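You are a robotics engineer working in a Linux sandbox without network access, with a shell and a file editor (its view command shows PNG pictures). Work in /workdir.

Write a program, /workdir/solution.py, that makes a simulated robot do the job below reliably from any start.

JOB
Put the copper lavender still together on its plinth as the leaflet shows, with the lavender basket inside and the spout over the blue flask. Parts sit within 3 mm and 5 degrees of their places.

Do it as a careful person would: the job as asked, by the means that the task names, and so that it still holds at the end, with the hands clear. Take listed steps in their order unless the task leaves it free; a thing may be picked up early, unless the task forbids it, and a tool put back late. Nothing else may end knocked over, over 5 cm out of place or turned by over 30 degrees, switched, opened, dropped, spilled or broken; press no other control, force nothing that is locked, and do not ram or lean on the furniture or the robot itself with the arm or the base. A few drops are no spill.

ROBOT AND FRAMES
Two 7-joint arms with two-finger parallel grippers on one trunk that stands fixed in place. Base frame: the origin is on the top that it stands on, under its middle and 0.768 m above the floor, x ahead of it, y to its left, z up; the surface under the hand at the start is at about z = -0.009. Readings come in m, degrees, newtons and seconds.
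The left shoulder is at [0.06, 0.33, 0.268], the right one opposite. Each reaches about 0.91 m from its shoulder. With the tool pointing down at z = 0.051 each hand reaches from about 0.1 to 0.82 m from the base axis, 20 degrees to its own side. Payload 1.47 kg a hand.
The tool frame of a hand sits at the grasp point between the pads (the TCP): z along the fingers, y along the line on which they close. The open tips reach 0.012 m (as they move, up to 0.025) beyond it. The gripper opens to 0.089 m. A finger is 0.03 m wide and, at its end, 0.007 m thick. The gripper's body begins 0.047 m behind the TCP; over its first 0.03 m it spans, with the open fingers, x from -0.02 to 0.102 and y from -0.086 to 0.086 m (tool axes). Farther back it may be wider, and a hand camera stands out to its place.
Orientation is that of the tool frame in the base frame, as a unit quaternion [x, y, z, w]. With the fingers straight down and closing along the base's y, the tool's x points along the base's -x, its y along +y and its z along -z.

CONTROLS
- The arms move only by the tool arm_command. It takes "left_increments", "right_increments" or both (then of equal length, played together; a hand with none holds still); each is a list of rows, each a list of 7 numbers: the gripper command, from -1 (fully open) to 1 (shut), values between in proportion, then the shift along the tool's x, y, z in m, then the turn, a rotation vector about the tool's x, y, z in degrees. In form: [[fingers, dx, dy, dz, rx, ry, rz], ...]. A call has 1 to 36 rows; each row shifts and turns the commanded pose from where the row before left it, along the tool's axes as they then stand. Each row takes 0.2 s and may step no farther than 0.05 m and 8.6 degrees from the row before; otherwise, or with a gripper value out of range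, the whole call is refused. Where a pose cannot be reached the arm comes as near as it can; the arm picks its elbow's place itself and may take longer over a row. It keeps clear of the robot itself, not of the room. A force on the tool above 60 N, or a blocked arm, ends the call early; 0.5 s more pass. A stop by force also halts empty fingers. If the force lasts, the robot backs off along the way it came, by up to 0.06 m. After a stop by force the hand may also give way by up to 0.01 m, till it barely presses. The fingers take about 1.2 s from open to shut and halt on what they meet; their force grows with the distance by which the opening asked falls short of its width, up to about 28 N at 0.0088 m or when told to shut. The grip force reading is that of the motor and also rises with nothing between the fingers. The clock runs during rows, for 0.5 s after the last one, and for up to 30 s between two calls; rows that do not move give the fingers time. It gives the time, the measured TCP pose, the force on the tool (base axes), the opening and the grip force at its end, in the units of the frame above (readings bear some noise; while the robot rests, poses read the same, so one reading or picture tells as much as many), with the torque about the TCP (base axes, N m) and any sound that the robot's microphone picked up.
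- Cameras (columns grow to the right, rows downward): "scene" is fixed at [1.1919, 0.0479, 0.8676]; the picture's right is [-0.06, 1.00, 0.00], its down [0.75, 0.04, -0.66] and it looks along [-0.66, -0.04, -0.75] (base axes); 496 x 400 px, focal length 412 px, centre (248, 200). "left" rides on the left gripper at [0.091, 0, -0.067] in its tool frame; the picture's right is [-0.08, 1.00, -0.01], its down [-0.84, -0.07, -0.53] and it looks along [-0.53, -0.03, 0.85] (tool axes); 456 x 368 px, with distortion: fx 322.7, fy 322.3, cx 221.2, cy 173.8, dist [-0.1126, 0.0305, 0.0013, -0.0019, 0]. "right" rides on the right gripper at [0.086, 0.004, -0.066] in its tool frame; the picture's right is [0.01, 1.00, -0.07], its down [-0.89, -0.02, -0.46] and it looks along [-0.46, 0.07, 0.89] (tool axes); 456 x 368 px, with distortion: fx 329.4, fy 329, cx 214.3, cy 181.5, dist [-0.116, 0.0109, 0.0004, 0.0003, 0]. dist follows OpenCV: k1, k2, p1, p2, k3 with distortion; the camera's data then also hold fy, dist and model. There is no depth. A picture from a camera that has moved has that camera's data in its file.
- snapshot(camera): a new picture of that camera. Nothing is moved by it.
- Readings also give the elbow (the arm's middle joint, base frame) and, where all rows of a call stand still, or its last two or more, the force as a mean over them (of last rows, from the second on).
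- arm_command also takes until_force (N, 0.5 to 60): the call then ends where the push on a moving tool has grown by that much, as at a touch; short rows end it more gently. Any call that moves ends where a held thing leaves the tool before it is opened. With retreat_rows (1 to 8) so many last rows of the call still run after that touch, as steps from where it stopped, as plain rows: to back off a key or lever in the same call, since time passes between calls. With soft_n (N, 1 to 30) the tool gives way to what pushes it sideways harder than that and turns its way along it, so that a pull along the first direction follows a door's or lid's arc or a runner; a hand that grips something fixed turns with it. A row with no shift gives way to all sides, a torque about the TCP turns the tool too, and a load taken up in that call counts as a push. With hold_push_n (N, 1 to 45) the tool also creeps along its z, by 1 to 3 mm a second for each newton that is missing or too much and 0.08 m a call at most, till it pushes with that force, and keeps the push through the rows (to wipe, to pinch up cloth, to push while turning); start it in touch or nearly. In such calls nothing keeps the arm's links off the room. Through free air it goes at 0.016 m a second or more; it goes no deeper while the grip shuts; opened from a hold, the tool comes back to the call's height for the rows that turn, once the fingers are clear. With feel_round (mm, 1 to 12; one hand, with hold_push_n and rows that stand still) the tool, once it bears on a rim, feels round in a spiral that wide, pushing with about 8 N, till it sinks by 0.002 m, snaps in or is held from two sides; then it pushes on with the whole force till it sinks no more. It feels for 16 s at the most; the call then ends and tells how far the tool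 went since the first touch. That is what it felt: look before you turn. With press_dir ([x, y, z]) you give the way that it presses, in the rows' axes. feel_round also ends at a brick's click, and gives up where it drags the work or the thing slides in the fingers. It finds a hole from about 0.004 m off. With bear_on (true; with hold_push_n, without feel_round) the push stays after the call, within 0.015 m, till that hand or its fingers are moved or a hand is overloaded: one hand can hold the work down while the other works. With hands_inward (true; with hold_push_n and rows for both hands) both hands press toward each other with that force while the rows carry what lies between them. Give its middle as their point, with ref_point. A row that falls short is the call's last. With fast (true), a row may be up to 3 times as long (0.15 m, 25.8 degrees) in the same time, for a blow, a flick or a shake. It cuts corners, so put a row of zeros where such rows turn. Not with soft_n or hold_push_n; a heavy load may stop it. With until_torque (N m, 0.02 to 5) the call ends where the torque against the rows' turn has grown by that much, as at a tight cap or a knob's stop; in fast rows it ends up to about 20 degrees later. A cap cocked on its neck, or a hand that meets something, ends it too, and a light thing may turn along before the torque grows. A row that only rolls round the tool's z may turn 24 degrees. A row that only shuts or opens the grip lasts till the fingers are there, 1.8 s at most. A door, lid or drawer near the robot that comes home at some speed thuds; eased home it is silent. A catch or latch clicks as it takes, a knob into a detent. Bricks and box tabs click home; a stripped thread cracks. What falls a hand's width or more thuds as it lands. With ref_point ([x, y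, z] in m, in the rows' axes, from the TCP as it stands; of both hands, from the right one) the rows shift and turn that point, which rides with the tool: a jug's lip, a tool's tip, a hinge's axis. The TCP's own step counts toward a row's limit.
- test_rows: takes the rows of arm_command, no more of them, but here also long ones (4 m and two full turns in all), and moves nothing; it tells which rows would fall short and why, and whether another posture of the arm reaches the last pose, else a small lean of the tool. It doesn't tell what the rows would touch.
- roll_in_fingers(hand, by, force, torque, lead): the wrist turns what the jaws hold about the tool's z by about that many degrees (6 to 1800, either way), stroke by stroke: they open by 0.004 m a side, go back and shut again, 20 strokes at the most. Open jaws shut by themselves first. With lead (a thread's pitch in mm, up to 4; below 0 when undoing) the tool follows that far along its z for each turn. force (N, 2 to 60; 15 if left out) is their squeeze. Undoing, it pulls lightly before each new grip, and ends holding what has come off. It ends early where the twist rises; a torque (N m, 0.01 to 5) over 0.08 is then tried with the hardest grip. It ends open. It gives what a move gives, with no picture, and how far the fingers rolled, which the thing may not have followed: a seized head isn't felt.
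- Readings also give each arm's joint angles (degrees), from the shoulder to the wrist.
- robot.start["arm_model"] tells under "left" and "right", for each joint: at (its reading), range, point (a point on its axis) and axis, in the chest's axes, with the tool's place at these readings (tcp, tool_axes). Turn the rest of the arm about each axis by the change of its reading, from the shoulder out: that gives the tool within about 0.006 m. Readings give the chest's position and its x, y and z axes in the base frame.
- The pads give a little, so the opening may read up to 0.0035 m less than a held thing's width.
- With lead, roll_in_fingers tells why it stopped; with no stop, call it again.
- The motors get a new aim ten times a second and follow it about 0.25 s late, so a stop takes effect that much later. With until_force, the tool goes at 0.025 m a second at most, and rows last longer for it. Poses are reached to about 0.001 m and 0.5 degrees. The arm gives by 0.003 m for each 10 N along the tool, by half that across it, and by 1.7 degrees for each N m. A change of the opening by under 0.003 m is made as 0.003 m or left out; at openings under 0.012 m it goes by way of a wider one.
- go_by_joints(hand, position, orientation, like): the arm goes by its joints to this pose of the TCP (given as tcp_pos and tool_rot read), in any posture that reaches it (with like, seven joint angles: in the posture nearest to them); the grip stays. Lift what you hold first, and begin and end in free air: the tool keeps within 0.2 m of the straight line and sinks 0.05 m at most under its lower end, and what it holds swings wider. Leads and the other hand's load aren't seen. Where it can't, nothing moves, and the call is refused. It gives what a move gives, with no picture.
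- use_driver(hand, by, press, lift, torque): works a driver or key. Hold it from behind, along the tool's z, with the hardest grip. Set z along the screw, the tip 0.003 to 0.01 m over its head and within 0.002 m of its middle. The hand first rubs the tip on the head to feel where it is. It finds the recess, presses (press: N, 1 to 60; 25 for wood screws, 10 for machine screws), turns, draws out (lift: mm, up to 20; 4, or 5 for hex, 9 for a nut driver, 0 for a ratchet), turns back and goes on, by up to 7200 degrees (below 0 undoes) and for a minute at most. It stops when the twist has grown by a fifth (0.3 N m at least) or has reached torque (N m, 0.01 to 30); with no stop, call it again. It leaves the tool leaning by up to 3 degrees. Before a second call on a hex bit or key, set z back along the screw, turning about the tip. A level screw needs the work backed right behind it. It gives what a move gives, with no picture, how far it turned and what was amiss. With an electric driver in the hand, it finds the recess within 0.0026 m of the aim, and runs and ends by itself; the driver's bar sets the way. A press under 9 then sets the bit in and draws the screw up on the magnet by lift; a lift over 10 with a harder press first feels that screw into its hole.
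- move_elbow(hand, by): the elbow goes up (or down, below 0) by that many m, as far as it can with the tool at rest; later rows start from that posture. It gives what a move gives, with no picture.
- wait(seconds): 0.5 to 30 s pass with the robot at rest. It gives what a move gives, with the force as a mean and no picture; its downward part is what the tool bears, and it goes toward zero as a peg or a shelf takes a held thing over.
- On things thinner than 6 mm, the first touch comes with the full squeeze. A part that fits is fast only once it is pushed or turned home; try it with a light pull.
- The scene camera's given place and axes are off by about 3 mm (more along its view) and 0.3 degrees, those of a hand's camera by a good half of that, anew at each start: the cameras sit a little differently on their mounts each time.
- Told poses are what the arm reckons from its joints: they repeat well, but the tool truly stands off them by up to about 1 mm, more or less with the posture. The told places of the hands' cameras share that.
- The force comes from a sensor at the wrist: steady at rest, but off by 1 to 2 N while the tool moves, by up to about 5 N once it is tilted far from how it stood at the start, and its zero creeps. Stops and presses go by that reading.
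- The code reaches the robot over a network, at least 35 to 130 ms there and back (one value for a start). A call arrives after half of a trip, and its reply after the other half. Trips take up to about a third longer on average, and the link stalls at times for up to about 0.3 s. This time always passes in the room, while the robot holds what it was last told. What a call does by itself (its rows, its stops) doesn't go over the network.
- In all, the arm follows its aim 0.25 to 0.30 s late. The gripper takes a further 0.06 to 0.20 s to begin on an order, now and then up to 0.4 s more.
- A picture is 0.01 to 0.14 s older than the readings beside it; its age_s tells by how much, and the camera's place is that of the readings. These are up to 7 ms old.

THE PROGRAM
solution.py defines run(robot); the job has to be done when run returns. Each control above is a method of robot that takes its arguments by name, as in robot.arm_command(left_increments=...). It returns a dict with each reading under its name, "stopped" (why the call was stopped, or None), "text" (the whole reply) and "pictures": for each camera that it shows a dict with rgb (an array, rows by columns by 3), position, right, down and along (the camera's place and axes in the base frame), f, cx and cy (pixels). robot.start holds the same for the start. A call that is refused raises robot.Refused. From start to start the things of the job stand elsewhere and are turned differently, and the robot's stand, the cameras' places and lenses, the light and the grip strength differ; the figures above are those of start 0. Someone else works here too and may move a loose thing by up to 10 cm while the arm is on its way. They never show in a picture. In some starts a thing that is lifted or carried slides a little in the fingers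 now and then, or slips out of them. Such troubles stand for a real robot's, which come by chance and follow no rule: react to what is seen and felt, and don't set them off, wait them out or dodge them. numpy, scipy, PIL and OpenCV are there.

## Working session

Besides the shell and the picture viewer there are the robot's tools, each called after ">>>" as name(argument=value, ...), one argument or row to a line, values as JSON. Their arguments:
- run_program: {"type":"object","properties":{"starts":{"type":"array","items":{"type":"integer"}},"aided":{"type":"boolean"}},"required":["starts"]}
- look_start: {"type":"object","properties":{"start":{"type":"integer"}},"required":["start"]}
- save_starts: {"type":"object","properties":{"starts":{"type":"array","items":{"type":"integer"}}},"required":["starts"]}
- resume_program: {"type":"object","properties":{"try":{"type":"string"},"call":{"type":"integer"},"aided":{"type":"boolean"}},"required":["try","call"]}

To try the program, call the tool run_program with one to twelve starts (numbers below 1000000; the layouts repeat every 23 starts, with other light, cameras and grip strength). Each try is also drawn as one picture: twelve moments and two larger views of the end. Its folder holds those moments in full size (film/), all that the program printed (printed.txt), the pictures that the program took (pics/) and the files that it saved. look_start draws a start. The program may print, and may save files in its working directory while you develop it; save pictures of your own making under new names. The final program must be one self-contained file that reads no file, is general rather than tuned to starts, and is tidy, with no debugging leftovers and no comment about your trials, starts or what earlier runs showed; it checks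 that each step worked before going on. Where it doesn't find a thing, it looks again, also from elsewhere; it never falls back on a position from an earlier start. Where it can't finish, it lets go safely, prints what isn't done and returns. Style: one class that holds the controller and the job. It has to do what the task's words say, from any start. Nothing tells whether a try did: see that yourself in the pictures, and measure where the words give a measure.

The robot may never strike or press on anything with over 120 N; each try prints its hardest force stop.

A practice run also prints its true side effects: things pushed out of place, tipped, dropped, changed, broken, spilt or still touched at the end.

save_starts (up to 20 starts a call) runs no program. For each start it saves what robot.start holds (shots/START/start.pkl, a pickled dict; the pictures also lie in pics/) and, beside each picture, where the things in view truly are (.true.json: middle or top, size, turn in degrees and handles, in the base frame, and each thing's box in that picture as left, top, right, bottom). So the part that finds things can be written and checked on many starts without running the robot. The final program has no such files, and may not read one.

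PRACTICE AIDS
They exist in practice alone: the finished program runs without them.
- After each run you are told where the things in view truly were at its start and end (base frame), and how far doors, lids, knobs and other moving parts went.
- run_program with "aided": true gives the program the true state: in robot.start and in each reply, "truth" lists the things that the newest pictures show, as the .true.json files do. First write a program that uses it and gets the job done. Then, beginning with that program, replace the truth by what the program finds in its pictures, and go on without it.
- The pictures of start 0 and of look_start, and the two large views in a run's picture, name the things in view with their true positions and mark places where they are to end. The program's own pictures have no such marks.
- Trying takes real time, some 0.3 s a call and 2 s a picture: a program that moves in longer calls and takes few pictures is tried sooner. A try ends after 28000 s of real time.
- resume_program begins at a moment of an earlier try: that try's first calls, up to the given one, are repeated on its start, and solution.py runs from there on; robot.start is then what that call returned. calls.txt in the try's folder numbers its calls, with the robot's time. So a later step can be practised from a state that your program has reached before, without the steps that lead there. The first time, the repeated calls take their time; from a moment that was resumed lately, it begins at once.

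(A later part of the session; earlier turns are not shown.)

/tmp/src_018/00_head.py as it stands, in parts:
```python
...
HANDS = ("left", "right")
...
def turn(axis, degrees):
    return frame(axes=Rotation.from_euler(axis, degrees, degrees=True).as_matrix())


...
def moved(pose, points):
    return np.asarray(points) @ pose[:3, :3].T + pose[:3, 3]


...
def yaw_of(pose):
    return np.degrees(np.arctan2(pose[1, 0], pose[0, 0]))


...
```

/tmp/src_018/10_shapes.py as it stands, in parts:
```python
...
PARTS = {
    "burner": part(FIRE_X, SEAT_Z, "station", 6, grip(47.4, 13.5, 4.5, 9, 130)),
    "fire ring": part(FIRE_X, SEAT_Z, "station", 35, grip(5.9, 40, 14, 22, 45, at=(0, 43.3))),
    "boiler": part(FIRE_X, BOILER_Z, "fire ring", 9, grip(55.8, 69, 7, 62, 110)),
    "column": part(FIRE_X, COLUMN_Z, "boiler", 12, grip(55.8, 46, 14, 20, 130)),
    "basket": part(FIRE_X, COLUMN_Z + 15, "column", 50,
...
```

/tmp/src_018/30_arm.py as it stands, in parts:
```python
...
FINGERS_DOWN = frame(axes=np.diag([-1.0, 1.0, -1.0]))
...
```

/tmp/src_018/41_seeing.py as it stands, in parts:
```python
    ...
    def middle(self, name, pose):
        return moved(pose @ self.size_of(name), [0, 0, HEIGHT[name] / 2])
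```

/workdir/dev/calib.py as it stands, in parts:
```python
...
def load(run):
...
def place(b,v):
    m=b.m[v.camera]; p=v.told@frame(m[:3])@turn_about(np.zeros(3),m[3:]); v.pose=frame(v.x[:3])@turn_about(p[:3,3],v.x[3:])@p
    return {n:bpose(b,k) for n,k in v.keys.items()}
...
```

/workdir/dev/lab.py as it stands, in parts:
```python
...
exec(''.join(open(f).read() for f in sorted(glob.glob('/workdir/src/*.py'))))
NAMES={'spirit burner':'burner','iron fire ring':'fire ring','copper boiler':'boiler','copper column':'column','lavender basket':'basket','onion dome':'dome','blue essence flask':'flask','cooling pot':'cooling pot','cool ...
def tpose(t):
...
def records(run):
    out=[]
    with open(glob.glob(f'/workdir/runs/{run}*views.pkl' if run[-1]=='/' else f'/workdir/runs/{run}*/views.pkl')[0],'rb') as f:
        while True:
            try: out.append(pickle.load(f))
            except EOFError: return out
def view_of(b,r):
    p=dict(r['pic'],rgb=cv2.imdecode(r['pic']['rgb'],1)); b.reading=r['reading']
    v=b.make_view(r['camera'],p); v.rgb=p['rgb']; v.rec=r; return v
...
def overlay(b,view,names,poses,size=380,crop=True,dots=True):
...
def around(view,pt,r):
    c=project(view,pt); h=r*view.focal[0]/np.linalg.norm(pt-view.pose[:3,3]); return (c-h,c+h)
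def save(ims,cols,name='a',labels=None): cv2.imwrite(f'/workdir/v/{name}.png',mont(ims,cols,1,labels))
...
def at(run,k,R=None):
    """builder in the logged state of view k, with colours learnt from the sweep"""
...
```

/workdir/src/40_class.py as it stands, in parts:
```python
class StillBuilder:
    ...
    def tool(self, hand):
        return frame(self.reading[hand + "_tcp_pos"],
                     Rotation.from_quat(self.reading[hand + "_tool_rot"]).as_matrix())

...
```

```bash
cd /workdir/dev && export OMP_NUM_THREADS=1 && cat /tmp/d1.txt | tail -2; cat > lite.py <<'E'
"""picture-free copies of the logged views"""
from lab import *
import os
def lite(run):
    f=f'/tmp/lite_{run}.pkl'
    if not os.path.exists(f): pickle.dump([{k:v for k,v in r.items() if k!='pic'} for r in records(run+'/')],open(f,'wb'))
    return pickle.load(open(f,'rb'))
def runs(*pre): return [d.split('/')[-2] for p in pre for d in sorted(glob.glob(f'/workdir/runs/{p}*/views.pkl'))]
E
cat > shifts.py <<'E'
from lite import *
from collections import defaultdict
S=defaultdict(list); F=defaultdict(list); P=defaultdict(list)
for run in runs(*sys.argv[1:]):
    R=lite(run)
    if len(R[-1]['placed'])<9: continue
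    st=R[-1]['poses']['station']; t=R[-1]['truth']['station']; k=t['size'][0]/0.316
    c=np.clip(st[:2,3],np.array(t['centre'][:2])-.0005,np.array(t['centre'][:2])+.0005); yaw=np.clip(yaw_of(st),t['yaw']-.5,t['yaw']+.5)
    def off(r,n):
        d=moved(turn('z',-yaw),np.r_[np.array(r['truth'][n]['centre'][:2])-c,0])[:2]*1000; d[0]-=k*(PARTS[n].place[0]+(21 if n=='cooling pot' else 0)); return d
    first={}
    for i,r in enumerate(R):
        for n in r['placed']: first.setdefault(n,i-1)
    hand={r['held']['name']:r['held']['hand'] for r in R if r['held']}
    N=[n for n in PARTS if n in first]
    for a,n in enumerate(N):
        P[n,hand[n]].append(off(R[first[n]],n)); F[n].append(off(R[-1],n))
        for m0,m in zip(N[a:],N[a+1:]): S[n,m].append(off(R[first[m]],n)-off(R[first[m0]],n))
    print(run[:3],run[9:],t['yaw'],''.join(hand[n][0] for n in N),' '.join(f"{n[:3]} {off(R[first[n]],n).round(1)}>{off(R[-1],n).round(1)}".replace('  ',' ') for n in ('column','dome','coil','pipe') if n in first))
for (n,m),v in S.items():
    v=np.array(v)
    if np.abs(v).mean()>0.08: print('shift of',n,'by',m,v.mean(0),v.std(0))
for n,v in sorted(P.items()): print('placed',n,len(v),np.mean(v,0),np.std(v,0))
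for n,v in F.items(): print('final',n,np.mean(v,0),np.std(v,0),np.sort(np.linalg.norm(v,axis=1))[-4:])
E
python3 shifts.py 017 018
```

```text
10 84 6 [9, 32] [(-41, 54), (-36, 33)] 40s
13 82 6 [8, 2, 9, 12, 28] [(-54, 51), (-36, 54)] back:cooling pot 28s
017 22 84.0 rrlrrrrrlr col [-0.2 -1. ]>[-0.3 0. ] dom [-0.3 0. ]>[0.6 1.1] coi [0.4 0.6]>[-0.7 1.5] pip [0.4 1.8]>[0.4 1.8]
017 26 39.0 lllrlrrllr col [1. 0.9]>[0.3 0.1] dom [-0.5 0.7]>[0.3 0.1] coi [-1.5 -0.6]>[ 0. -1.8] pip [ 0.2 -0.9]>[ 0.2 -0.9]
017 30 47.0 llllllrrlr col [-0.7 0.8]>[0.7 0.8] dom [-0.1 0.1]>[0.7 0.8] coi [-0. 0.]>[ 2.1 -0.7] pip [1.4 0. ]>[1.4 0. ]
017 33 47.0 llllllrrlr col [ 0.1 -1.8]>[ 0.1 -1.8] dom [-0.7 -2.5]>[ 0.8 -1.1] coi [-0.2 0.4]>[-0.1 1.8] pip [1.1 1. ]>[1.1 1. ]
017 35 92.0 lrlrlrrrrl col [-0.3 -1.6]>[-0.2 -0.6] dom [-0.2 -0.6]>[-0.2 -0.6] coi [-0.1 -0.1]>[-1.  1.9] pip [-1.1 0.7]>[-1.1 0.7]
017 38 50.0 lllrlrrllr col [0.6 0.4]>[0.6 0.4] dom [-0.2 -0.3]>[-0.2 -0.3] coi [0.5 0.7]>[-0.2 1.4] pip [-0.2 0.6]>[-0.2 0.6]
017 42 48.0 lllllrlllr col [0.4 0.5]>[0.4 0.5] dom [0.4 0.5]>[-0.3 -0.2] coi [-0.9 0.7]>[-0.9 0.7] pip [-0.6 0.3]>[-0.6 0.3]
017 9 41.0 rllrllrrlr col [ 0.3 -0.3]>[ 0.3 -0.3] dom [ 0.3 -0.3]>[0.2 1.1] coi [-1.6 0.3]>[-1. 1.] pip [-1.1 1. ]>[-1.1 1. ]
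018 46 47.0 rllrllrllr col [0. 0.3]>[ 0.7 -0.4] dom [0. 0.3]>[-0. -1.1] coi [-0.5 -1.8]>[ 0.3 -1.1] pip [-0.6 -1.8]>[-0.6 -1.8]
018 47 50.0 lllllrrllr col [-0.7 0.9]>[-1.5 0.3] dom [-0.1 0.1]>[-2.1 1. ] coi [-1.1 -1.6]>[-1.7 -0.8] pip [-1.9 0.1]>[-1.9 0.1]
018 48 49.0 lrlrllrrlr col [-1.  0.9]>[-1.  0.9] dom [-1.2 -0.5]>[-0.9 2.3] coi [-0.7 -1.1]>[-1.3 1.1] pip [-1.4 2.1]>[-1.4 2.1]
018 50 42.0 lllllllrlr col [ 0.7 -0.2]>[ 0.8 -1.6] dom [ 0.8 -1.6]>[ 0.1 -2.4] coi [-0.1 -0.9]>[-0.1 -2.3] pip [ 0.4 -2.7]>[ 0.4 -2.7]
018 51 40.0 lllllllllr col [-0.2 -1. ]>[-1. -0.4] dom [-0.3 0.4]>[-0.2 -1. ] coi [-0.4 -0.6]>[-0.4 -0.6] pip [ 0.1 -1.1]>[ 0.1 -1.1]
018 52 39.0 rlllllrllr col [-0.1 -0.9]>[ 0. -2.4] dom [ 0.6 -1.6]>[ 0.8 -3. ] coi [0.4 0.4]>[ 0.5 -1. ] pip [ 0.3 -2.4]>[ 0.3 -2.4]
018 59 44.0 rlllllrrlr col [0.2 0.8]>[0.2 0.8] dom [-1.2 0.7]>[0.2 0.8] coi [-0.2 1. ]>[-0.2 -0.4] pip [0. 0.2]>[0. 0.2]
018 62 48.0 lllllllllr col [-0.5 -1.7]>[-1.1 -0.9] dom [-0.4 -0.2]>[-0.5 -1.7] coi [-1. -1.]>[-1. -1.] pip [-1.9 -2.3]>[-1.9 -2.3]
018 63 95.0 rrlrlrrrlr col [ 0. -0.8]>[ 0. -0.8] dom [0.1 0.2]>[-1. -0.7] coi [-0.1 0.1]>[-1.1 -0.8] pip [-1.6 -0.7]>[-1.6 -0.7]
018 64 86.0 rrrrrrrrrr col [-0.7 0.4]>[0.3 0.5] dom [0.3 0.5]>[1.3 0.5] coi [-0.5 -0.6]>[ 1.5 -0.4] pip [ 2. -0.9]>[ 2. -0.9]
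018 67 51.0 rrlllllllr col [-0.2 -0.7]>[-0.8 0.1] dom [0. 0.7]>[0. 0.7] coi [-1.5 -0. ]>[-0.1 -0.2] pip [-0.4 -0.1]>[-0.4 -0.1]
018 83 93.0 lrrrrrrrlr col [-0.4 -0.3]>[-0.4 -0.3] dom [-0.4 -0.3]>[-1.4 -1.2] coi [-0.6 1.5]>[-2.6 0.6] pip [-2. -0.3]>[-2. -0.3]
shift of fire ring by boiler [-0.07  0.05] [0.33 0.48]
shift of fire ring by pipe [ 0.03 -0.03] [0.28 0.26]
shift of boiler by column [-0.18 -0.39] [0.57 0.83]
shift of column by basket [-0.06 -0.17] [0.2  0.53]
shift of column by dome [0.01 0.14] [0.51 0.65]
shift of column by pipe [-0.   -0.04] [0.5  0.32]
shift of basket by dome [-0.01 -0.01] [0.41 0.53]
shift of dome by pipe [ 0.05 -0.06] [0.85 1.12]
shift of cooling pot by coil [0.15 0.23] [0.52 0.78]
shift of cooling pot by pipe [-0.08  0.06] [0.35 0.47]
shift of coil by pipe [0.09 0.07] [1.05 1.09]
placed ('basket', 'left') 17 [ 0.07 -0.14] [0.65 0.92]
placed ('basket', 'right') 3 [-0.08  0.07] [0.27 0.74]
placed ('boiler', 'left') 18 [0.16 0.18] [0.63 0.87]
placed ('boiler', 'right') 2 [-0.03  0.09] [0.33 0.39]
placed ('burner', 'left') 12 [ 0.14 -0.6 ] [0.63 0.62]
placed ('burner', 'right') 8 [ 0.49 -0.41] [0.34 0.53]
placed ('coil', 'left') 18 [-0.51 -0.1 ] [0.63 0.89]
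placed ('coil', 'right') 2 [-0.27 -0.34] [0.18 0.22]
placed ('column', 'left') 10 [-0.1  -0.33] [0.45 0.98]
placed ('column', 'right') 10 [-0.07 -0.11] [0.56 0.8 ]
placed ('cooling pot', 'left') 9 [-0.08 -0.59] [0.59 0.65]
placed ('cooling pot', 'right') 11 [-0.1   0.04] [0.43 0.78]
placed ('dome', 'left') 11 [-0.19 -0.4 ] [0.62 1.  ]
placed ('dome', 'right') 9 [-0.08  0.09] [0.29 0.41]
placed ('fire ring', 'left') 13 [ 0.1  -0.22] [0.73 0.87]
placed ('fire ring', 'right') 7 [ 0.4  -0.35] [0.93 0.67]
placed ('flask', 'left') 5 [-0.45 -0.28] [0.31 0.38]
placed ('flask', 'right') 15 [-0.34 -0.13] [0.42 0.46]
placed ('pipe', 'left') 1 [-1.12  0.66] [0. 0.]
placed ('pipe', 'right') 19 [-0.31 -0.32] [1.11 1.32]
final burner [ 0.25 -0.48] [0.56 0.61] [1.37 1.4  1.46 1.66]
final fire ring [ 0.15 -0.24] [0.85 0.67] [1.5  1.5  1.66 1.9 ]
final boiler [-0.03 -0.22] [0.55 0.84] [1.54 1.66 1.69 1.79]
final column [-0.09 -0.26] [0.66 0.87] [1.5  1.79 1.79 2.35]
final basket [ 0.04 -0.12] [0.77 0.76] [1.46 1.66 1.79 1.83]
final dome [-0.09 -0.24] [0.79 1.29] [2.35 2.36 2.5  3.08]
final flask [-0.37 -0.17] [0.4  0.44] [0.89 1.25 1.31 1.37]
final cooling pot [-0.03  0.04] [0.55 0.8 ] [1.35 1.6  1.73 1.83]
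final coil [-0.4  -0.06] [1.02 1.2 ] [2.16 2.18 2.3  2.67]
final pipe [-0.35 -0.27] [1.09 1.31] [2.39 2.53 2.69 2.98]
```

```bash
cd /workdir/dev && export OMP_NUM_THREADS=1 && cat ../src/41_seeing.py; grep -n "def match" -A32 ../src/42_finding.py; grep -h "pipe" ../runs/018_start47/log.txt | cut -c1-190
```

```text
    # ------------------------------------------------------------ seeing

    def make_view(self, camera, picture):
        axes = np.array([picture["right"], picture["down"], picture["along"]]).T
        told = frame(picture["position"], Rotation.from_matrix(axes).as_matrix())
        rgb = picture["rgb"]
        return SimpleNamespace(
            camera=camera, told=told, pose=told @ self.mount_fix[camera],
            focal=np.array([picture["f"], picture.get("fy", picture["f"])]),
            centre=np.array([picture["cx"], picture["cy"]]) - 0.5,
            dist=picture.get("dist", np.zeros(5)), size=np.array(rgb.shape[1::-1]),
            edges=edge_field(rgb), colours=log_colours(rgb), paints=None, slack=np.zeros(3),
            hands=[(self.tool(hand), self.opening(hand)) for hand in HANDS],
            robot=np.vstack([self.trunk * [1, 1, 1, 0.75]]
                            + [arm_balls(self.arms[hand], self.joints(hand))[0] * [1, 1, 1, 1.3]
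                               for hand in HANDS if hand != camera]))

    def size_of(self, name):
        """The matrix that takes a model's nominal mm to metres."""
        wide, high = (1, 1) if name == "leaflet" else self.scale
        return np.diag([wide * MM, wide * MM, high * MM, 1])

    def unhidden(self, view, points, poses):
        """Which points are in the picture and not behind the robot or one of the posed things."""
        eye = view.pose[:3, 3]
        shown = in_frame(view, project(view, points))
        centres, radii = view.robot[:, :3] - eye, view.robot[:, 3]
        passing = unit(points - eye) @ centres.T
        shown &= ~np.any((np.sum(centres ** 2, 1) - passing ** 2 < radii ** 2) & (passing > 0)
                         & (passing < np.linalg.norm(points - eye, axis=1, keepdims=True)), 1)
        for hand, (tool, opening) in zip(HANDS, view.hands):
            boxes = hand_boxes(opening)[4 if hand == view.camera else 0:]
            local, local_eye = moved(inverse(tool), points), moved(inverse(tool), eye)
            enter, leave = ray_span(boxes[:, None, 0] - MM, boxes[:, None, 1] + MM,
                                    local, local_eye - local)
            shown &= ~np.any(enter < np.minimum(leave, 1), 0)
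        for name, pose in poses.items():
            back = inverse(pose @ self.size_of(name))
            shown[shown] = ~hidden_by(SHAPES[name], moved(back, points[shown]), moved(back, eye))
        return shown

    def seen_outline(self, view, name, poses, pieces=None):
        """The visible outline of a thing as points and tangents in its own model."""
        model = poses[name] @ self.size_of(name)
        eye = moved(inverse(model), view.pose[:3, 3])
        step = 3 * np.linalg.norm(eye - [0, 0, 40]) / view.focal[0]
        points, tangents, outward = outline(pieces or SHAPES[name], eye, step)
        shown = self.unhidden(view, moved(model, points + 0.7 * outward), poses)
        shown &= np.abs(np.sum(tangents * unit(eye - points), 1)) < 0.95
        return points[shown], tangents[shown]

    def drawn(self, view, name, pose, points, tangents):
        """An outline's points in the base frame, their pixels and their normals in the picture."""
        model = pose @ self.size_of(name)
        places = moved(model, points)
        pixels = project(view, places)
        ahead = unit(project(view, moved(model, points + 0.1 * tangents)) - pixels)
        return places, pixels, ahead[:, ::-1] * [1, -1]

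    def fit(self, views, guesses, spreads=(4, 2.5, 1.5, 1, 0.8), anchors=(), slack=0.3 * MM,
            calibrate=False):
        """Lays the outlines of things on the edges of several pictures at once.

        guesses maps a name to (pose, doubt), doubt being the 6 x 6 covariance of a shift and
        a turn about the thing's middle. Anchors are things that stay where they are known to
        be, and each camera may stand off its place by about slack. With calibrate, the size of
        the kit and the cameras' mounts are fitted too.
        """
        poses = {**self.poses, **{name: pose for name, (pose, _) in guesses.items()}}
        blocks = {name: doubt for name, (_, doubt) in guesses.items()}
        blocks.update({k: np.eye(3) * slack ** 2 for k in range(len(views))})
        if calibrate:
            blocks["scale"] = np.eye(2) * 0.04 ** 2
            for camera in {view.camera for view in views}:
                loose = 2 if camera == "scene" else 1
                blocks[camera] = doubt_of(1.5 * loose, 2 * loose, 0.2 * loose, 0.2 * loose)
        ends = np.cumsum([len(block) for block in blocks.values()])
        slot = {key: slice(end - len(block), end) for (key, block), end in zip(blocks.items(), ends)}
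        prior, total = np.zeros((ends[-1], ends[-1])), np.zeros(ends[-1])
        for key, block in blocks.items():
            prior[slot[key], slot[key]] = inverse(block)

        def place_cameras():
            for k, view in enumerate(views):
                view.slack = total[slot[k]].copy()
                view.pose = frame(view.slack) @ view.told @ self.mount_fix[view.camera]

        place_cameras()
        for stage, spread in enumerate(spreads):
            if stage % 2 == 0:
                lines = {(k, name): self.seen_outline(view, name, poses)
                         for k, view in enumerate(views) for name in (*guesses, *anchors)}
            for _ in range(3):
                stiffness, pull = prior.copy(), -prior @ total
                for (k, name), (points, tangents) in lines.items():
                    if len(points) < 5:
                        continue
                    view, pose = views[k], poses[name]
                    places, pixels, normals = self.drawn(view, name, pose, points, tangents)
                    twins = None
                    if name == "pipe" and spread > 1:
                        across = unit(np.cross(view.pose[:3, 3] - places, tangents @ pose[:3, :3].T))
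                        twins = project(view, places + 2 * PIPE_RADIUS * MM * self.scale[0] * across)
                    offset, trust = nearest_edges(view, pixels, normals, spread, twins)
                    nudged = project(view, places + 1e-5 * np.eye(3)[:, None])
                    rate = np.sum((nudged - pixels) * normals, 2).T / 1e-5
                    rows = np.zeros((len(points), len(total)))
                    rows[:, slot[k]] = -rate
                    if name in guesses:
                        lever = places - self.middle(name, pose)
                        rows[:, slot[name]] = np.hstack([rate, np.cross(lever, rate)])
                    if calibrate:
                        stretch = (rate @ pose[:3, :3]) * points * MM
                        rows[:, slot["scale"]] = stretch @ [[1, 0], [1, 0], [0, 1]]
                        twist, axes = np.cross(places - view.pose[:3, 3], rate), view.pose[:3, :3]
                        rows[:, slot[view.camera]] = -np.hstack([rate @ axes, twist @ axes])
                    weighted = rows.T * trust / spread ** 2
                    stiffness += weighted @ rows
                    pull += weighted @ offset
                step = np.linalg.solve(stiffness, pull)
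                total += step
                for name in guesses:
                    shift, rotvec = step[slot[name]].reshape(2, 3)
                    pivot = self.middle(name, poses[name])
                    poses[name] = frame(shift) @ turn_about(pivot, rotvec) @ poses[name]
                if calibrate:
                    self.scale = self.scale + step[slot["scale"]]
                    for camera in {view.camera for view in views}:
                        shift, rotvec = step[slot[camera]].reshape(2, 3)
                        self.mount_fix[camera] @= frame(shift) @ turn_about(np.zeros(3), rotvec)
                place_cameras()
        return {name: poses[name] for name in guesses}

    def middle(self, name, pose):
        return moved(pose @ self.size_of(name), [0, 0, HEIGHT[name] / 2])

132:    def match(self, name, views, pose, doubt, spin=False, **options):
133-        """Fits a thing from a guess. Quality runs from 0 to 1; evidence grows with the outline."""
134-        views = [view for view in views if in_frame(view, project(view, self.middle(name, pose)), -20)]
135-        pose = self.fit(views, {name: (pose, doubt)}, (6, 4, 2.5, 1.5, 1, 0.7), **options)[name]
136-        if spin and name in POINTERS:
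137-            pose, _ = self.spun(name, views, pose)
138-            pose = self.fit(views, {name: (pose, doubt_of(2, 2, 2, 0.5))}, (1, 0.7), **options)[name]
139-        shares = self.agreement(name, views, pose) * min(1, self.likeness(name, views, [pose])[0, 0] / 0.2)
140-        fineness = sum(view.focal[0] / np.linalg.norm((view.pose - pose)[:3, 3]) for view in views)
141-        return SimpleNamespace(pose=pose, quality=shares.sum() / (len(shares) + 5),
142-                               evidence=np.sum(shares - POOR_MATCH) / (fineness + 300))
143-
144-    def possible(self, name, pose):
145-        """Whether a part can be there: not sunk into the top, nor through another part's wall."""
146-        if name not in PARTS:
147-            return True
148-        points = self.points_of(name, pose)[::3]
149-        for other in set(PARTS) & set(self.poses) - {name}:
150-            theirs = self.points_of(other, self.poses[other])[::3]
151-            if min(share_within(other, moved(inverse(self.poses[other] @ self.size_of(other)), points)),
152-                   share_within(name, moved(inverse(pose @ self.size_of(name)), theirs))) > 0.06:
153-                return False
154-        return np.mean(points[:, 2] < self.ground(self.in_station(points))[:, 2] - 6 * MM) < 0.01
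155-
156-    def unexplained(self, view, name):
157-        """A copy of a view in which the edges of all other known things are faint."""
158-        kept = np.ones(view.edges.shape[:2], np.float32)
159-        others = {other: pose for other, pose in self.poses.items() if other != name}
160-        for other, pose in others.items():
161-            _, pixels, normals = self.drawn(view, other, pose, *self.seen_outline(view, other, others))
162-            dashes = pixels[:, None] + np.array([-2, 2])[:, None] * normals[:, None, ::-1] * [1, -1]
163-            cv2.polylines(kept, np.int32(dashes * 8), False, 0.05, 2, shift=3)
164-        return SimpleNamespace(**{**vars(view), "edges": view.edges * kept[..., None]})
[785s v99 cpu1.6] inspect:pipe err [ 0.3  1.4 -1.9] tilt 0.0/0 dyaw 0.4 at [565 -21   8] tilt 0.0 q 0.65/1
[785s v99 cpu0.7] choose_grasp:pipe goals 1 cost 0.0 right lean 0 w 10.5 grip [ 0. -0. 98.]
[802s v102 cpu0.1] see_held:pipe err [ 0.2  1.1 -1.5] tilt 3.3/1 dyaw 0.4 grip [ 0.  3. 98.] [-179.     0.     3.1] w 9.9 q [65. 68. 70.]
[807s v103 cpu0.2] see_held:pipe err [ 1.2  0.7 -0.8] tilt 0.9/2 dyaw 1.0 grip [ 0.   4.3 97.8] [-178.8    0.     3.7] w 9.9 q [39. 40.]
[820s v105 cpu0.2] see_held:pipe err [3.6 2.9 2.7] tilt 1.4/2 dyaw 1.0 grip [ 3.3  4.8 94.3] [-178.9    0.1    4.2] w 9.9 q [53.]
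[831s v106 cpu0.2] see_held:pipe err [ 2.9  2.7 -1. ] tilt 0.7/4 dyaw 1.0 grip [ 3.4  3.7 97.7] [-178.8    0.1    3.7] w 9.9 q [51. 49.]
[845s v109 cpu0.8] see_held:pipe err [3.6 3.1 3.2] tilt 0.4/4 dyaw 0.8 grip [ 4.3  3.8 93.6] [-179.     0.4    3.8] w 9.9 q [48. 48. 35. 35. 45. 48. 12. 14.]
[859s v110 cpu0.2] see_held:pipe err [ 2.8  4.  -1.3] tilt 1.4/0 dyaw 0.8 grip [ 4.3  5.3 97.7] [-179.     0.4    4.8] w 9.9 q [47. 46.]
[871s v113 cpu0.8] see_held:pipe err [3.7 4.2 3.1] tilt 2.0/0 dyaw 0.7 grip [ 5.   6.1 93.2] [-179.1    0.3    5.4] w 9.9 q [46. 46. 22. 38. 34. 46. 11. 14.]
[883s v114 cpu0.2] see_held:pipe err [ 3.   4.5 -0.9] tilt 1.6/2 dyaw 0.5 grip [ 5.   4.8 97.5] [-179.1    0.3    4.1] w 9.9 q [46. 45.]
[897s v117 cpu0.8] see_held:pipe err [3.5 4.3 3.4] tilt 1.4/2 dyaw 0.6 grip [ 4.6  5.4 93.1] [-179.    -0.4    4.8] w 9.9 q [43. 43. 28. 30. 32. 43. 21. 11.]
[907s v118 cpu0.1] see_held:pipe err [ 3.2  5.5 -2. ] tilt 0.3/0 dyaw 0.1 grip [ 4.5  5.2 97.6] [-178.9   -0.4    4.5] w 9.9 q [47. 45.]
[920s v121 cpu0.7] see_held:pipe err [2.9 4.5 2.6] tilt 0.2/0 dyaw 0.1 grip [ 3.6  5.6 93. ] [-178.9   -0.5    5. ] w 9.9 q [42. 42. 21. 30. 31. 41. 18. 11.]
[932s v122 cpu0.2] see_held:pipe err [ 2.5  5.2 -1.4] tilt 0.7/1 dyaw -0.2 grip [ 3.6  5.2 97.6] [-178.8   -0.5    4.3] w 9.9 q [40. 39.]
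[945s v125 cpu0.8] see_held:pipe err [3.7 4.4 3.5] tilt 2.0/1 dyaw -0.0 grip [ 3.5  8.5 92.4] [-178.5   -0.9    6.8] w 9.9 q [38. 38. 19. 28. 29. 38. 14. 13.]
[958s v126 cpu0.2] see_held:pipe err [ 3.3  4.3 -1.5] tilt 1.3/2 dyaw 0.6 grip [ 3.5  6.7 97.2] [-178.8   -0.9    5.7] w 9.9 q [38. 45.]
[973s v129 cpu0.8] see_held:pipe err [4.4 4.8 2.5] tilt 1.0/2 dyaw 0.7 grip [ 4.2  7.1 93.1] [-178.7   -1.2    6.2] w 9.9 q [38. 38. 23. 31. 31. 38. 16. 18.]
[999s v132 cpu1.0] inspect:pipe err [-0.3  0.3 -1.4] tilt 0.3/0 dyaw 0.2 off [-2.8 -0.3 -0.1] tilt 0.3 yaw -0.3 misfit 0.91 q 0.52/1
[999s v132 cpu0.7] choose_grasp:pipe goals 1 cost 0.0 right lean 0 w 10.5 grip [ 0. -0. 98.]
[1016s v135 cpu0.2] see_held:pipe err [ 0.2  0.6 -1.3] tilt 2.7/1 dyaw 1.4 grip [ 0.   2.2 98. ] [-178.8    0.     2.4] w 9.9 q [32. 34. 38.]
[1019s v136 cpu0.2] see_held:pipe err [ 1.4  0.  -1.2] tilt 1.5/2 dyaw 0.8 grip [ 0.   4.2 97.8] [-178.7    0.     3.8] w 9.9 q [40. 40.]
[1031s v138 cpu0.5] see_held:pipe err [2.6 2.2 2.8] tilt 1.5/2 dyaw 0.7 grip [ 3.   4.  93.6] [-178.8   -0.1    3.8] w 9.9 q [48. 37. 27. 44. 33. 48. 18. 17.]
[1042s v139 cpu0.2] see_held:pipe err [ 2.2  3.1 -1.7] tilt 0.7/1 dyaw 0.6 grip [ 3.   4.7 97.7] [-179.    -0.1    4.2] w 9.9 q [49. 48.]
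[1056s v142 cpu0.8] see_held:pipe err [3.4 3.7 2.6] tilt 1.6/1 dyaw 0.6 grip [ 3.8  5.7 93.4] [-179.    -0.5    5.1] w 9.9 q [45. 45. 21. 35. 35. 45. 18. 13.]
[1064s v143 cpu0.2] see_held:pipe err [ 2.8  4.9 -1. ] tilt 1.3/1 dyaw 0.1 grip [ 3.8  5.2 97.5] [-178.8   -0.5    4.1] w 9.9 q [44. 43.]
[1076s v146 cpu0.8] see_held:pipe err [3.5 4.5 3.3] tilt 0.9/1 dyaw 0.3 grip [ 3.3  6.7 93.1] [-178.8   -1.3    5.5] w 9.9 q [43. 43. 21. 30. 29. 43. 17. 11.]
[1088s v147 cpu0.2] see_held:pipe err [ 2.9  4.6 -1.8] tilt 1.2/2 dyaw 0.7 grip [ 3.2  4.8 97.6] [-178.9   -1.3    4.2] w 9.9 q [45. 49.]
[1102s v150 cpu0.8] see_held:pipe err [2.7 3.6 2.5] tilt 0.9/2 dyaw 0.7 grip [ 2.   5.3 93.3] [-178.8   -1.8    4.7] w 9.9 q [42. 42. 20. 32. 32. 42. 18. 11.]
[1114s v151 cpu0.2] see_held:pipe err [ 1.4  3.7 -2.4] tilt 0.8/1 dyaw -0.3 grip [ 1.8  5.3 97.6] [-179.    -1.8    4.2] w 9.9 q [42. 38.]
[1127s v154 cpu0.8] see_held:pipe err [3.2 3.8 2.5] tilt 1.6/1 dyaw -0.2 grip [ 4.   8.1 92.4] [-178.8   -0.9    6.4] w 9.9 q [39. 40. 18. 29. 26. 39. 15. 14.]
[1139s v155 cpu0.2] see_held:pipe err [ 1.8  5.4 -2. ] tilt 1.4/0 dyaw -0.0 grip [ 3.9  6.3 97.3] [-178.6   -0.9    5.1] w 9.9 q [36. 40.]
[1151s v158 cpu0.8] see_held:pipe err [2.3 5.  2.6] tilt 0.8/0 dyaw 0.1 grip [ 3.7  7.1 92.7] [-178.5   -1.3    5.8] w 9.9 q [35. 29. 19. 30. 28. 35. 18. 19.]
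[1164s v159 cpu0.2] see_held:pipe err [ 3.1  4.7 -2.3] tilt 1.1/1 dyaw 0.2 grip [ 3.6  5.6 97.5] [-178.9   -1.3    4.6] w 9.9 q [45. 44.]
[1177s v162 cpu0.8] see_held:pipe err [3.5 4.5 2.5] tilt 0.6/1 dyaw 0.2 grip [ 4.1  6.  92.7] [-178.9   -1.1    5.1] w 9.9 q [44. 43. 19. 30. 30. 44. 19.  9.]
[1203s v165 cpu1.0] inspect:pipe err [-0.5  0.9 -1.4] tilt 0.4/0 dyaw -0.1 off [-2.4  0.7 -0.1] tilt 0.4 yaw -0.5 misfit 0.81 q 0.56/1
[1230s v170 cpu3.5] check_still: ['burner', 'fire ring', 'boiler', 'column', 'basket', 'dome', 'flask', 'cooling pot', 'coil', 'pipe'] [] q 0.00/0
```

```bash
cd /workdir/dev && export OMP_NUM_THREADS=1 && cat > t11.py <<'E'
from lab import *
R=records('018_start47/'); ims=[]
for k,kk in((104,106),(137,139)):
    b,_=at('018_start47',k,R); v=view_of(b,R[k]); b.reading=R[k]['reading']
    P=b.tool('right')@R[kk]['held']['grip']; poses=dict(b.poses,pipe=P)
    c=around(v,b.middle('pipe',P)-[0,0,.02],0.1)
    if k==104: ims+=[overlay(b,v,['pipe'],poses,700,c,False),overlay(b,v,['pipe','dome','coil'],poses,700,c)]
save(ims,2)
E
python3 t11.py; cat ../src/20_pictures.py | sed -n 1,120p
```

```text
# ---------------------------------------------------------------- pictures

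CLEAR_EDGE = 0.02
FAINT_MATCH, POOR_MATCH, FAIR_MATCH = 0.24, 0.3, 0.42
CLEAR_LEAD = 6

# Mean and spread of each paint's log colours, taken against those of the slate board.
PAINTS = {
    "slate": ((0, 0, -0.15), (0.08, 0.05, 0.35)),
    "paper": ((0.11, 0.02, 0.35), (0.08, 0.05, 0.3)),
    "iron": ((0.09, 0.02, -1.5), (0.1, 0.07, 0.4)),
    "wood": ((0.5, 0.06, -0.7), (0.2, 0.12, 0.5)),
    "copper": ((0.98, 0.08, -0.55), (0.33, 0.15, 0.6)),
    "inner copper": ((1.6, 0.7, -0.7), (0.4, 0.35, 0.5)),
    "brass": ((1.0, -0.45, -0.4), (0.42, 0.2, 0.65)),
    "blue": ((-0.64, 0.28, -0.66), (0.25, 0.1, 0.45)),
    "lavender": ((-0.19, 0.46, -0.45), (0.11, 0.14, 0.4)),
}


def project(view, points):
    """Array coordinates (column, row) of points of the base frame in a view."""
    local = moved(inverse(view.pose), points)
    depth = np.maximum(local[..., 2], 1e-3)
    x, y = local[..., 0] / depth, local[..., 1] / depth
    k1, k2, p1, p2, k3 = view.dist
    r = np.minimum(x * x + y * y, 2.0)
    gain = 1 + r * (k1 + r * (k2 + r * k3))
    bent = np.stack([x * gain + 2 * p1 * x * y + p2 * (r + 2 * x * x),
                     y * gain + 2 * p2 * x * y + p1 * (r + 2 * y * y)], -1)
    return np.where(r[..., None] < 2.0, bent * view.focal + view.centre, -1e3)


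def in_frame(view, pixels, margin=3):
    return np.all((pixels > margin) & (pixels < view.size - 1 - margin), -1)


def sample(image, pixels, how=cv2.INTER_LINEAR):
    """The image's values at any array of pixels; zero outside of it."""
    flat = pixels.reshape(-1, 2).astype(np.float32)
    sheet = np.resize(flat, (len(flat) // 1024 + 1, 1024, 2))
    values = cv2.remap(image, sheet, None, how).reshape(-1, *image.shape[2:])
    return values[:len(flat)].reshape(*pixels.shape[:-1], *image.shape[2:])


def log_colours(rgb):
    """Warmth, purpleness and brightness on a log scale, where a colour cast only adds."""
    smooth = cv2.GaussianBlur(np.asarray(rgb, np.float32), (0, 0), 0.7)
    red, green, blue = np.log(smooth + 10).transpose(2, 0, 1)
    return np.dstack([red - blue, red + blue - 2 * green, (red + green + blue) / 3])


def paint_shares(colours):
    """For each paint, a picture of how likely each pixel is to show it.

    A colour that fills much of the picture is taken for the table's or the room's.
    """
    odds = {paint: (1 + np.sum(((colours - mean) / spread) ** 2, 2) / 12) ** -7.5 / np.prod(spread)
            for paint, (mean, spread) in PAINTS.items()}
    odds["copper"] += odds.pop("inner copper")
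    cell = np.array([0.05, 0.035, 0.12])
    bins = tuple(np.int32((colours - colours.min((0, 1))) / cell).transpose(2, 0, 1))
    counts = np.zeros(np.max(bins, (1, 2)) + 1)
    np.add.at(counts, bins, 1)
    common = gaussian_filter(counts, 1)[bins] * (2 * np.pi) ** 1.5 / (counts.sum() * cell.prod())
    total = sum(odds.values()) + common + 0.05
    odds["copper"] += 0.4 * odds["wood"]
    return {paint: np.float32(odd / total) for paint, odd in odds.items()}


def edge_field(rgb):
    """The squared colour gradient, with its angle doubled so that its sign drops out."""
    smooth = cv2.GaussianBlur(np.asarray(rgb, np.float32), (0, 0), 0.7)
    grey = smooth.mean(2)
    level = cv2.GaussianBlur(grey, (0, 0), 6)[..., None] + 25
    toned = smooth - 0.65 * grey[..., None]
    dx, dy = (cv2.Scharr(toned, -1, *order) / 32 / level for order in ((1, 0), (0, 1)))
    return np.dstack([(dx * dx - dy * dy).sum(2), (2 * dx * dy).sum(2)]) / CLEAR_EDGE ** 2


def doubled(normals):
    x, y = normals[..., 0], normals[..., 1]
    return np.stack([x * x - y * y, 2 * x * y], -1)


def edge_strength(view, pixels, normals, offsets):
    """How clear an edge there is across each pixel's normal, at each offset along it."""
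    line = pixels[:, None] + offsets[:, None] * normals[:, None]
    side = normals[:, None, ::-1] * [1, -1]
    field = sum(sample(view.edges, line + k * side, cv2.INTER_CUBIC) for k in (-1, 0, 1)) / 3
    return np.sqrt(np.maximum((field * doubled(normals)[:, None]).sum(2), 0))


def nearest_edges(view, pixels, normals, spread, twins=None):
    """For outline pixels: the offset along the normal to the likely edge, and the trust in it.

    twins are the pixels on a tube's other side; they tell its edges from its highlights.
    """
    step = max(0.5, spread / 5)
    half = int((2.5 * spread + 1) / step)
    offsets = np.arange(-half, half + 1) * step
    strength = edge_strength(view, pixels, normals, offsets)
    if twins is not None:
        strength = np.minimum(strength, edge_strength(view, twins, normals, offsets))
    before, here, after = strength[:, :-2], strength[:, 1:-1], strength[:, 2:]
    peak = (here > before) & (here >= after)
    bend = np.where(peak, 2 * here - before - after, 1)
    where = offsets[1:-1] + step * peak * (after - before) / (2 * bend)
    weight = peak * here ** 2 / (1 + here ** 2) * np.exp(-0.25 * (where / spread) ** 2)
    offset = (weight ** 2 * where).sum(1) / ((weight ** 2).sum(1) + 1e-9)
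    return offset, weight.max(1)


def on_edges(view, pixels, normals, spread):
    """From 0 to 1, how well each outline pixel lies on an edge that runs its way."""
    field = sample(view.edges, pixels)
    aligned = np.sum(field * doubled(normals), 1) / (np.linalg.norm(field, axis=1) + 0.3)
    return nearest_edges(view, pixels, normals, spread)[1] * np.maximum(aligned, 0) ** 4
```

View /workdir/v/a.png

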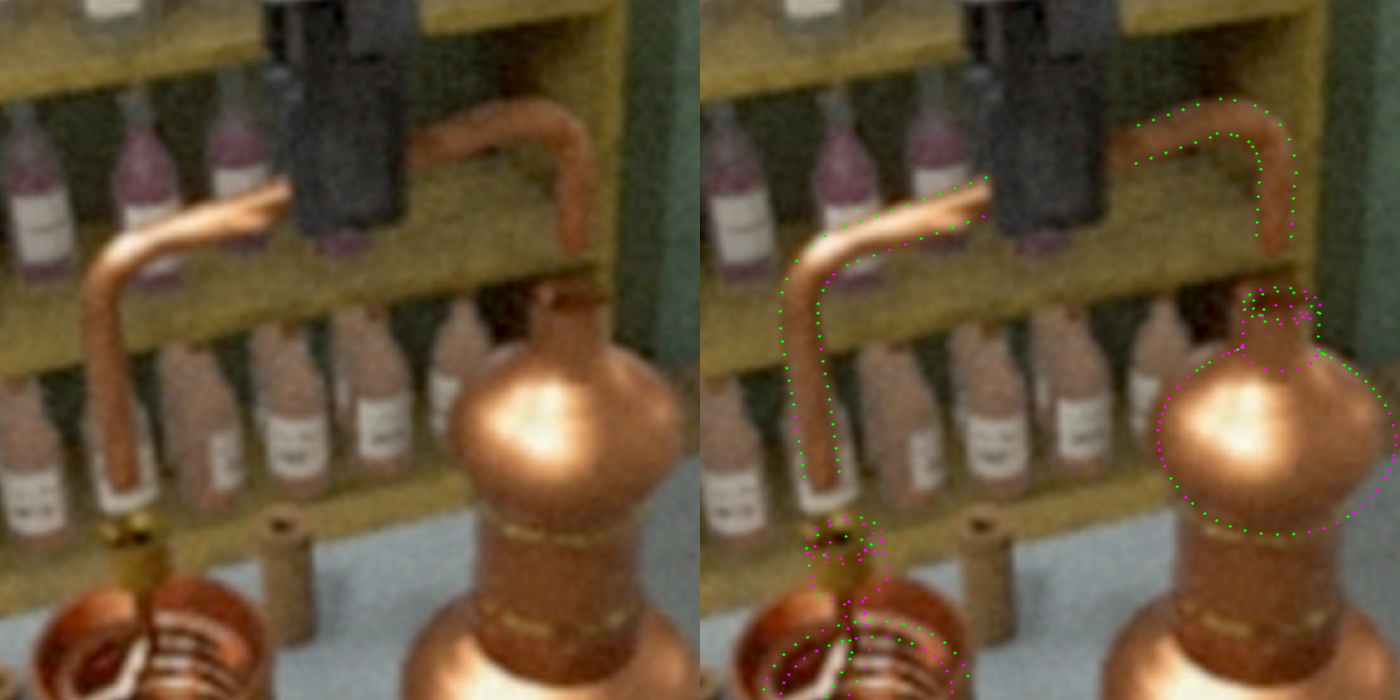

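```bash
cd /workdir/dev && export OMP_NUM_THREADS=1 && cat > t11.py <<'E'
from lab import *
R=records('018_start47/'); ims=[]
for k in(102,106,110):
    b,_=at('018_start47',k,R); v=view_of(b,R[k]); b.reading=R[k]['reading']
    P=b.tool('right')@R[k+1]['held']['grip']; poses=dict(b.poses,pipe=P)
    ims+=[overlay(b,v,['pipe','dome','coil'],poses,520,False)]
    print(k,R[k]['truth']['pipe'],Rotation.from_matrix(b.tool('right')[:3,:3]@FINGERS_DOWN[:3,:3]).as_euler('xyz',degrees=True))
for h in HANDS: print(h,b.mount_fix[h][:3,3]*1000,Rotation.from_matrix(b.mount_fix[h][:3,:3]).as_rotvec(degrees=True))
save(ims,3)
E
python3 t11.py; for r in ../runs/018_start{46,48,50,51,52,59,62,63,64,67,83}; do echo $r; grep -h "see_held:pipe\|inspect:pipe.*off" $r/log.txt | tail -4 | cut -d' ' -f4- | cut -c1-140; done
```

```text
102 {'name': 'swan neck pipe', 'centre': [0.566, -0.023, 0.092], 'size': [0.152, 0.011, 0.099], 'yaw': 51.0, 'tilt': 1, 'foot_top_z': [0.042, 0.142]} [   0.11   -0.3  -129.69]
106 {'name': 'swan neck pipe', 'centre': [0.405, 0.034, 0.266], 'size': [0.152, 0.011, 0.099], 'yaw': 49.0, 'tilt': 4, 'foot_top_z': [0.216, 0.317]} [  -4.24   -0.47 -131.16]
110 {'name': 'swan neck pipe', 'centre': [0.406, 0.033, 0.266], 'size': [0.152, 0.011, 0.099], 'yaw': 49.0, 'tilt': 0, 'foot_top_z': [0.216, 0.316]} [  -3.42   -0.59 -131.16]
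left [ 2.46 -0.89  0.79] [0.03 0.11 0.35]
right [-0.06 -2.05 -0.22] [ 0.01  0.03 -0.37]
../runs/018_start46
see_held:pipe err [-0.5  0.3  0.4] tilt 0.7/0 dyaw -0.9 grip [ -0.   -2.3 102.7] [179.5  -0.   -1.1] w 10.5 q [38. 38.]
see_held:pipe err [-0.5  0.5  2.3] tilt 0.6/0 dyaw -0.8 grip [  0.4  -1.  100.8] [179.5  -0.5  -0.4] w 10.5 q [49. 49. 28. 31. 32. 49. 18. 1
inspect:pipe err [-0.8  0.  -0.5] tilt 0.4/0 dyaw -0.6 off [-1.2 -1.  -0.9] tilt 0.4 yaw -0.4 misfit 0.60 q 0.58/1
inspect:pipe err [-0.7 -0.3 -0.5] tilt 0.2/0 dyaw -0.5 off [-1.  -1.7 -0.9] tilt 0.1 yaw -0.3 misfit 0.71 q 0.58/2
../runs/018_start48
see_held:pipe err [-0.3 -0.4  0.1] tilt 0.9/1 dyaw 0.0 grip [-0.   1.7 97.7] [-179.5   -0.     1.2] w 9.9 q [64. 56. 57.]
see_held:pipe err [ 0.8 -1.   0.2] tilt 2.9/0 dyaw 0.9 grip [ 0.   5.6 97.6] [-178.7    0.     3.9] w 9.9 q [34. 37.]
see_held:pipe err [ 1.6 -0.6  0.9] tilt 3.7/0 dyaw 0.8 grip [ 0.8  6.8 96.9] [-178.7    0.1    4.7] w 9.9 q [49. 50. 34. 36. 30. 49. 18. 15.
inspect:pipe err [ 0.3  0.1 -1.3] tilt 0.1/0 dyaw 0.4 off [-1.3  1.9 -0.7] tilt 0.2 yaw 0.0 misfit 0.78 q 0.48/1
../runs/018_start50
see_held:pipe err [-1.5  1.8  1.8] tilt 3.1/1 dyaw -1.4 grip [ 1.7 -4.8 95.9] [179.1   0.3  -3.3] w 10.1 q [46. 46. 35. 27. 36. 47. 20. 13.]
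see_held:pipe err [-1.4  1.8  0.4] tilt 0.7/5 dyaw -1.1 grip [ 1.7 -5.6 97.1] [178.9   0.4  -4. ] w 10.1 q [38. 37.]
see_held:pipe err [-0.4  2.5  1.8] tilt 0.7/5 dyaw -0.9 grip [ 3.5 -4.3 95.8] [179.    1.2  -2.9] w 10.1 q [43. 42. 42. 42. 41. 44. 10. 15.]
inspect:pipe err [-1.1 -0.1 -0.1] tilt 1.7/0 dyaw -1.2 off [-0.7 -0.5 -0. ] tilt 1.7 yaw -0.4 misfit 0.70 q 0.48/1
../runs/018_start51
see_held:pipe err [ 0.1  1.5 -0.1] tilt 0.4/0 dyaw -0.2 grip [  0.   -1.3 100.9] [179.3   0.   -0.3] w 10.0 q [63. 48. 48.]
see_held:pipe err [-0.1  0.8  0.4] tilt 0.1/0 dyaw -0.9 grip [  0.   -1.3 100.9] [179.3   0.   -0.3] w 10.0 q [29. 29.]
see_held:pipe err [-1.7  0.7  1.4] tilt 1.2/0 dyaw -0.9 grip [-1.1 -2.3 99.9] [179.2  -0.7  -1.1] w 10.0 q [47. 48. 29. 30. 30. 46. 16. 18.]
inspect:pipe err [-0.9  0.  -0.7] tilt 0.3/0 dyaw -0.2 off [-0.8 -0.5 -1. ] tilt 0.4 yaw 0.4 misfit 0.42 q 0.48/1
../runs/018_start52
see_held:pipe err [-0.5  0.4 -1.1] tilt 0.1/1 dyaw -1.0 grip [  0.   -0.5 103.8] [179.5   0.   -0. ] w 10.4 q [28. 28.]
see_held:pipe err [-0.9  0.4 -0.3] tilt 0.5/1 dyaw -1.0 grip [ -0.6  -0.9 102.9] [179.5  -0.3  -0.3] w 10.4 q [45. 46. 34. 26. 30. 46. 20. 1
inspect:pipe err [-0.2 -0.1 -1.2] tilt 0.3/0 dyaw -0.0 off [ 0.1 -2.  -0.6] tilt 0.2 yaw 0.8 misfit 0.75 q 0.51/1
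inspect:pipe err [-0.1 -0.1 -0.9] tilt 0.1/0 dyaw 0.0 off [ 0.2 -2.4 -0.2] tilt 0.2 yaw 0.8 misfit 0.75 q 0.60/2
../runs/018_start59
see_held:pipe err [-1.2  1.1  0. ] tilt 1.8/2 dyaw -1.1 grip [ -0.1  -5.3 103. ] [179.1  -0.   -3.5] w 10.0 q [39. 39. 24. 39. 29. 37. 11. 1
see_held:pipe err [-1.2  0.9  0.2] tilt 0.6/4 dyaw -1.2 grip [ -0.1  -5.1 102.8] [179.    0.   -3.7] w 10.0 q [32. 32.]
see_held:pipe err [-1.1  0.3 -0.3] tilt 0.7/4 dyaw -1.1 grip [ -0.4  -3.5 103.4] [179.1   0.1  -2.5] w 10.0 q [44. 45. 36. 45. 32. 44. 21. 1
inspect:pipe err [-0.5 -0.9 -0.9] tilt 0.3/0 dyaw -0.5 off [-0.3 -0.2 -1.8] tilt 0.2 yaw -0.2 misfit 0.46 q 0.51/1
../runs/018_start62
see_held:pipe err [0.2 1.2 0.1] tilt 0.2/0 dyaw -0.4 grip [  0.   -1.5 100.8] [179.1   0.   -0.2] w 10.0 q [61. 41. 43.]
see_held:pipe err [-0.5  1.6  0.3] tilt 0.3/0 dyaw -0.7 grip [  0.   -1.4 100.8] [179.2   0.    0.1] w 10.0 q [38. 38.]
see_held:pipe err [-0.5  1.5  0.2] tilt 0.3/0 dyaw -0.7 grip [ -0.5  -1.7 100.2] [179.2  -0.5  -0.3] w 10.0 q [53.]
inspect:pipe err [-0.2  0.5 -1. ] tilt 0.1/0 dyaw 0.4 off [-1.4 -1.7 -0.5] tilt 0.1 yaw 0.5 misfit 0.76 q 0.56/1
../runs/018_start63
see_held:pipe err [-1.  -0.6  0.8] tilt 0.8/0 dyaw -0.8 grip [ 0.  -1.2 98.6] [179.    0.   -0.6] w 9.7 q [61. 47. 46.]
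see_held:pipe err [-1.5 -0.5 -0.1] tilt 0.4/1 dyaw -0.8 grip [ 0.  -2.1 98.5] [178.9   0.   -1. ] w 9.7 q [36. 35.]
see_held:pipe err [-1.5 -0.6 -0.7] tilt 1.4/1 dyaw -0.6 grip [-1.1 -2.2 99.1] [178.9  -1.1  -1. ] w 9.7 q [45. 44. 29. 24. 29. 44. 14. 21.]
inspect:pipe err [-0.  -0.2  0.1] tilt 0.1/0 dyaw -0.8 off [-1.8 -0.6 -0.1] tilt 0.2 yaw -0.2 misfit 0.69 q 0.53/1
../runs/018_start64
see_held:pipe err [ 0.7 -0.2 -0.4] tilt 0.3/0 dyaw 0.4 grip [ 0.   0.9 97.3] [-179.7    0.     0.4] w 9.7 q [65. 48. 47.]
see_held:pipe err [ 1.  -0.8 -0.6] tilt 0.1/1 dyaw -0.3 grip [ 0.   0.9 97.3] [-179.7    0.     0.4] w 9.7 q [27. 27.]
see_held:pipe err [ 0.8 -3.  -2.3] tilt 0.5/1 dyaw -0.3 grip [-2.1  1.2 98.9] [-179.7    0.1    0.8] w 9.7 q [49. 49. 44. 31. 27. 49. 19. 15
inspect:pipe err [-0.6 -0.3 -1.2] tilt 0.3/0 dyaw 0.2 off [ 1.3 -0.2 -0.8] tilt 0.3 yaw -0.9 misfit 0.55 q 0.52/1
../runs/018_start67
see_held:pipe err [ 0.8 -0.7 -1. ] tilt 0.5/1 dyaw -0.1 grip [ 0.   1.3 97.9] [-179.6    0.     1. ] w 9.7 q [25. 22.]
see_held:pipe err [ 0.4 -1.2  0.2] tilt 0.3/1 dyaw -0.1 grip [-0.3  1.1 96.7] [-179.6    0.4    0.8] w 9.7 q [43. 43. 33. 35. 40. 42. 12. 18
inspect:pipe err [ 0.1 -0.5 -1.3] tilt 0.7/0 dyaw 0.1 off [-1.3 -0.9  0.4] tilt 0.6 yaw -0.2 misfit 0.39 q 0.53/1
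inspect:pipe err [-0.1 -0.5 -1.2] tilt 0.4/0 dyaw -0.1 off [-1.1 -0.   0.5] tilt 0.4 yaw -0.4 misfit 0.39 q 0.55/2
../runs/018_start83
see_held:pipe err [-0.9  0.2  0.5] tilt 2.2/1 dyaw -0.1 grip [ 0.  -3.3 99.8] [179.4   0.   -2.3] w 9.9 q [66. 54. 53.]
see_held:pipe err [ 0.1 -0.2  0. ] tilt 0.1/1 dyaw -1.0 grip [ 0.  -3.3 99.8] [179.4   0.   -2.3] w 9.9 q [28. 29.]
see_held:pipe err [-0.5  1.8  0.1] tilt 0.6/1 dyaw -0.9 grip [ 2.2 -4.1 99.6] [179.5   0.2  -2.8] w 9.9 q [47. 47. 46. 28. 31. 45. 15. 16.]
inspect:pipe err [ 0.1 -0.4 -1.2] tilt 0.5/0 dyaw -0.6 off [-2.3 -0.7 -1.2] tilt 0.4 yaw 0.7 misfit 0.79 q 0.50/1
```

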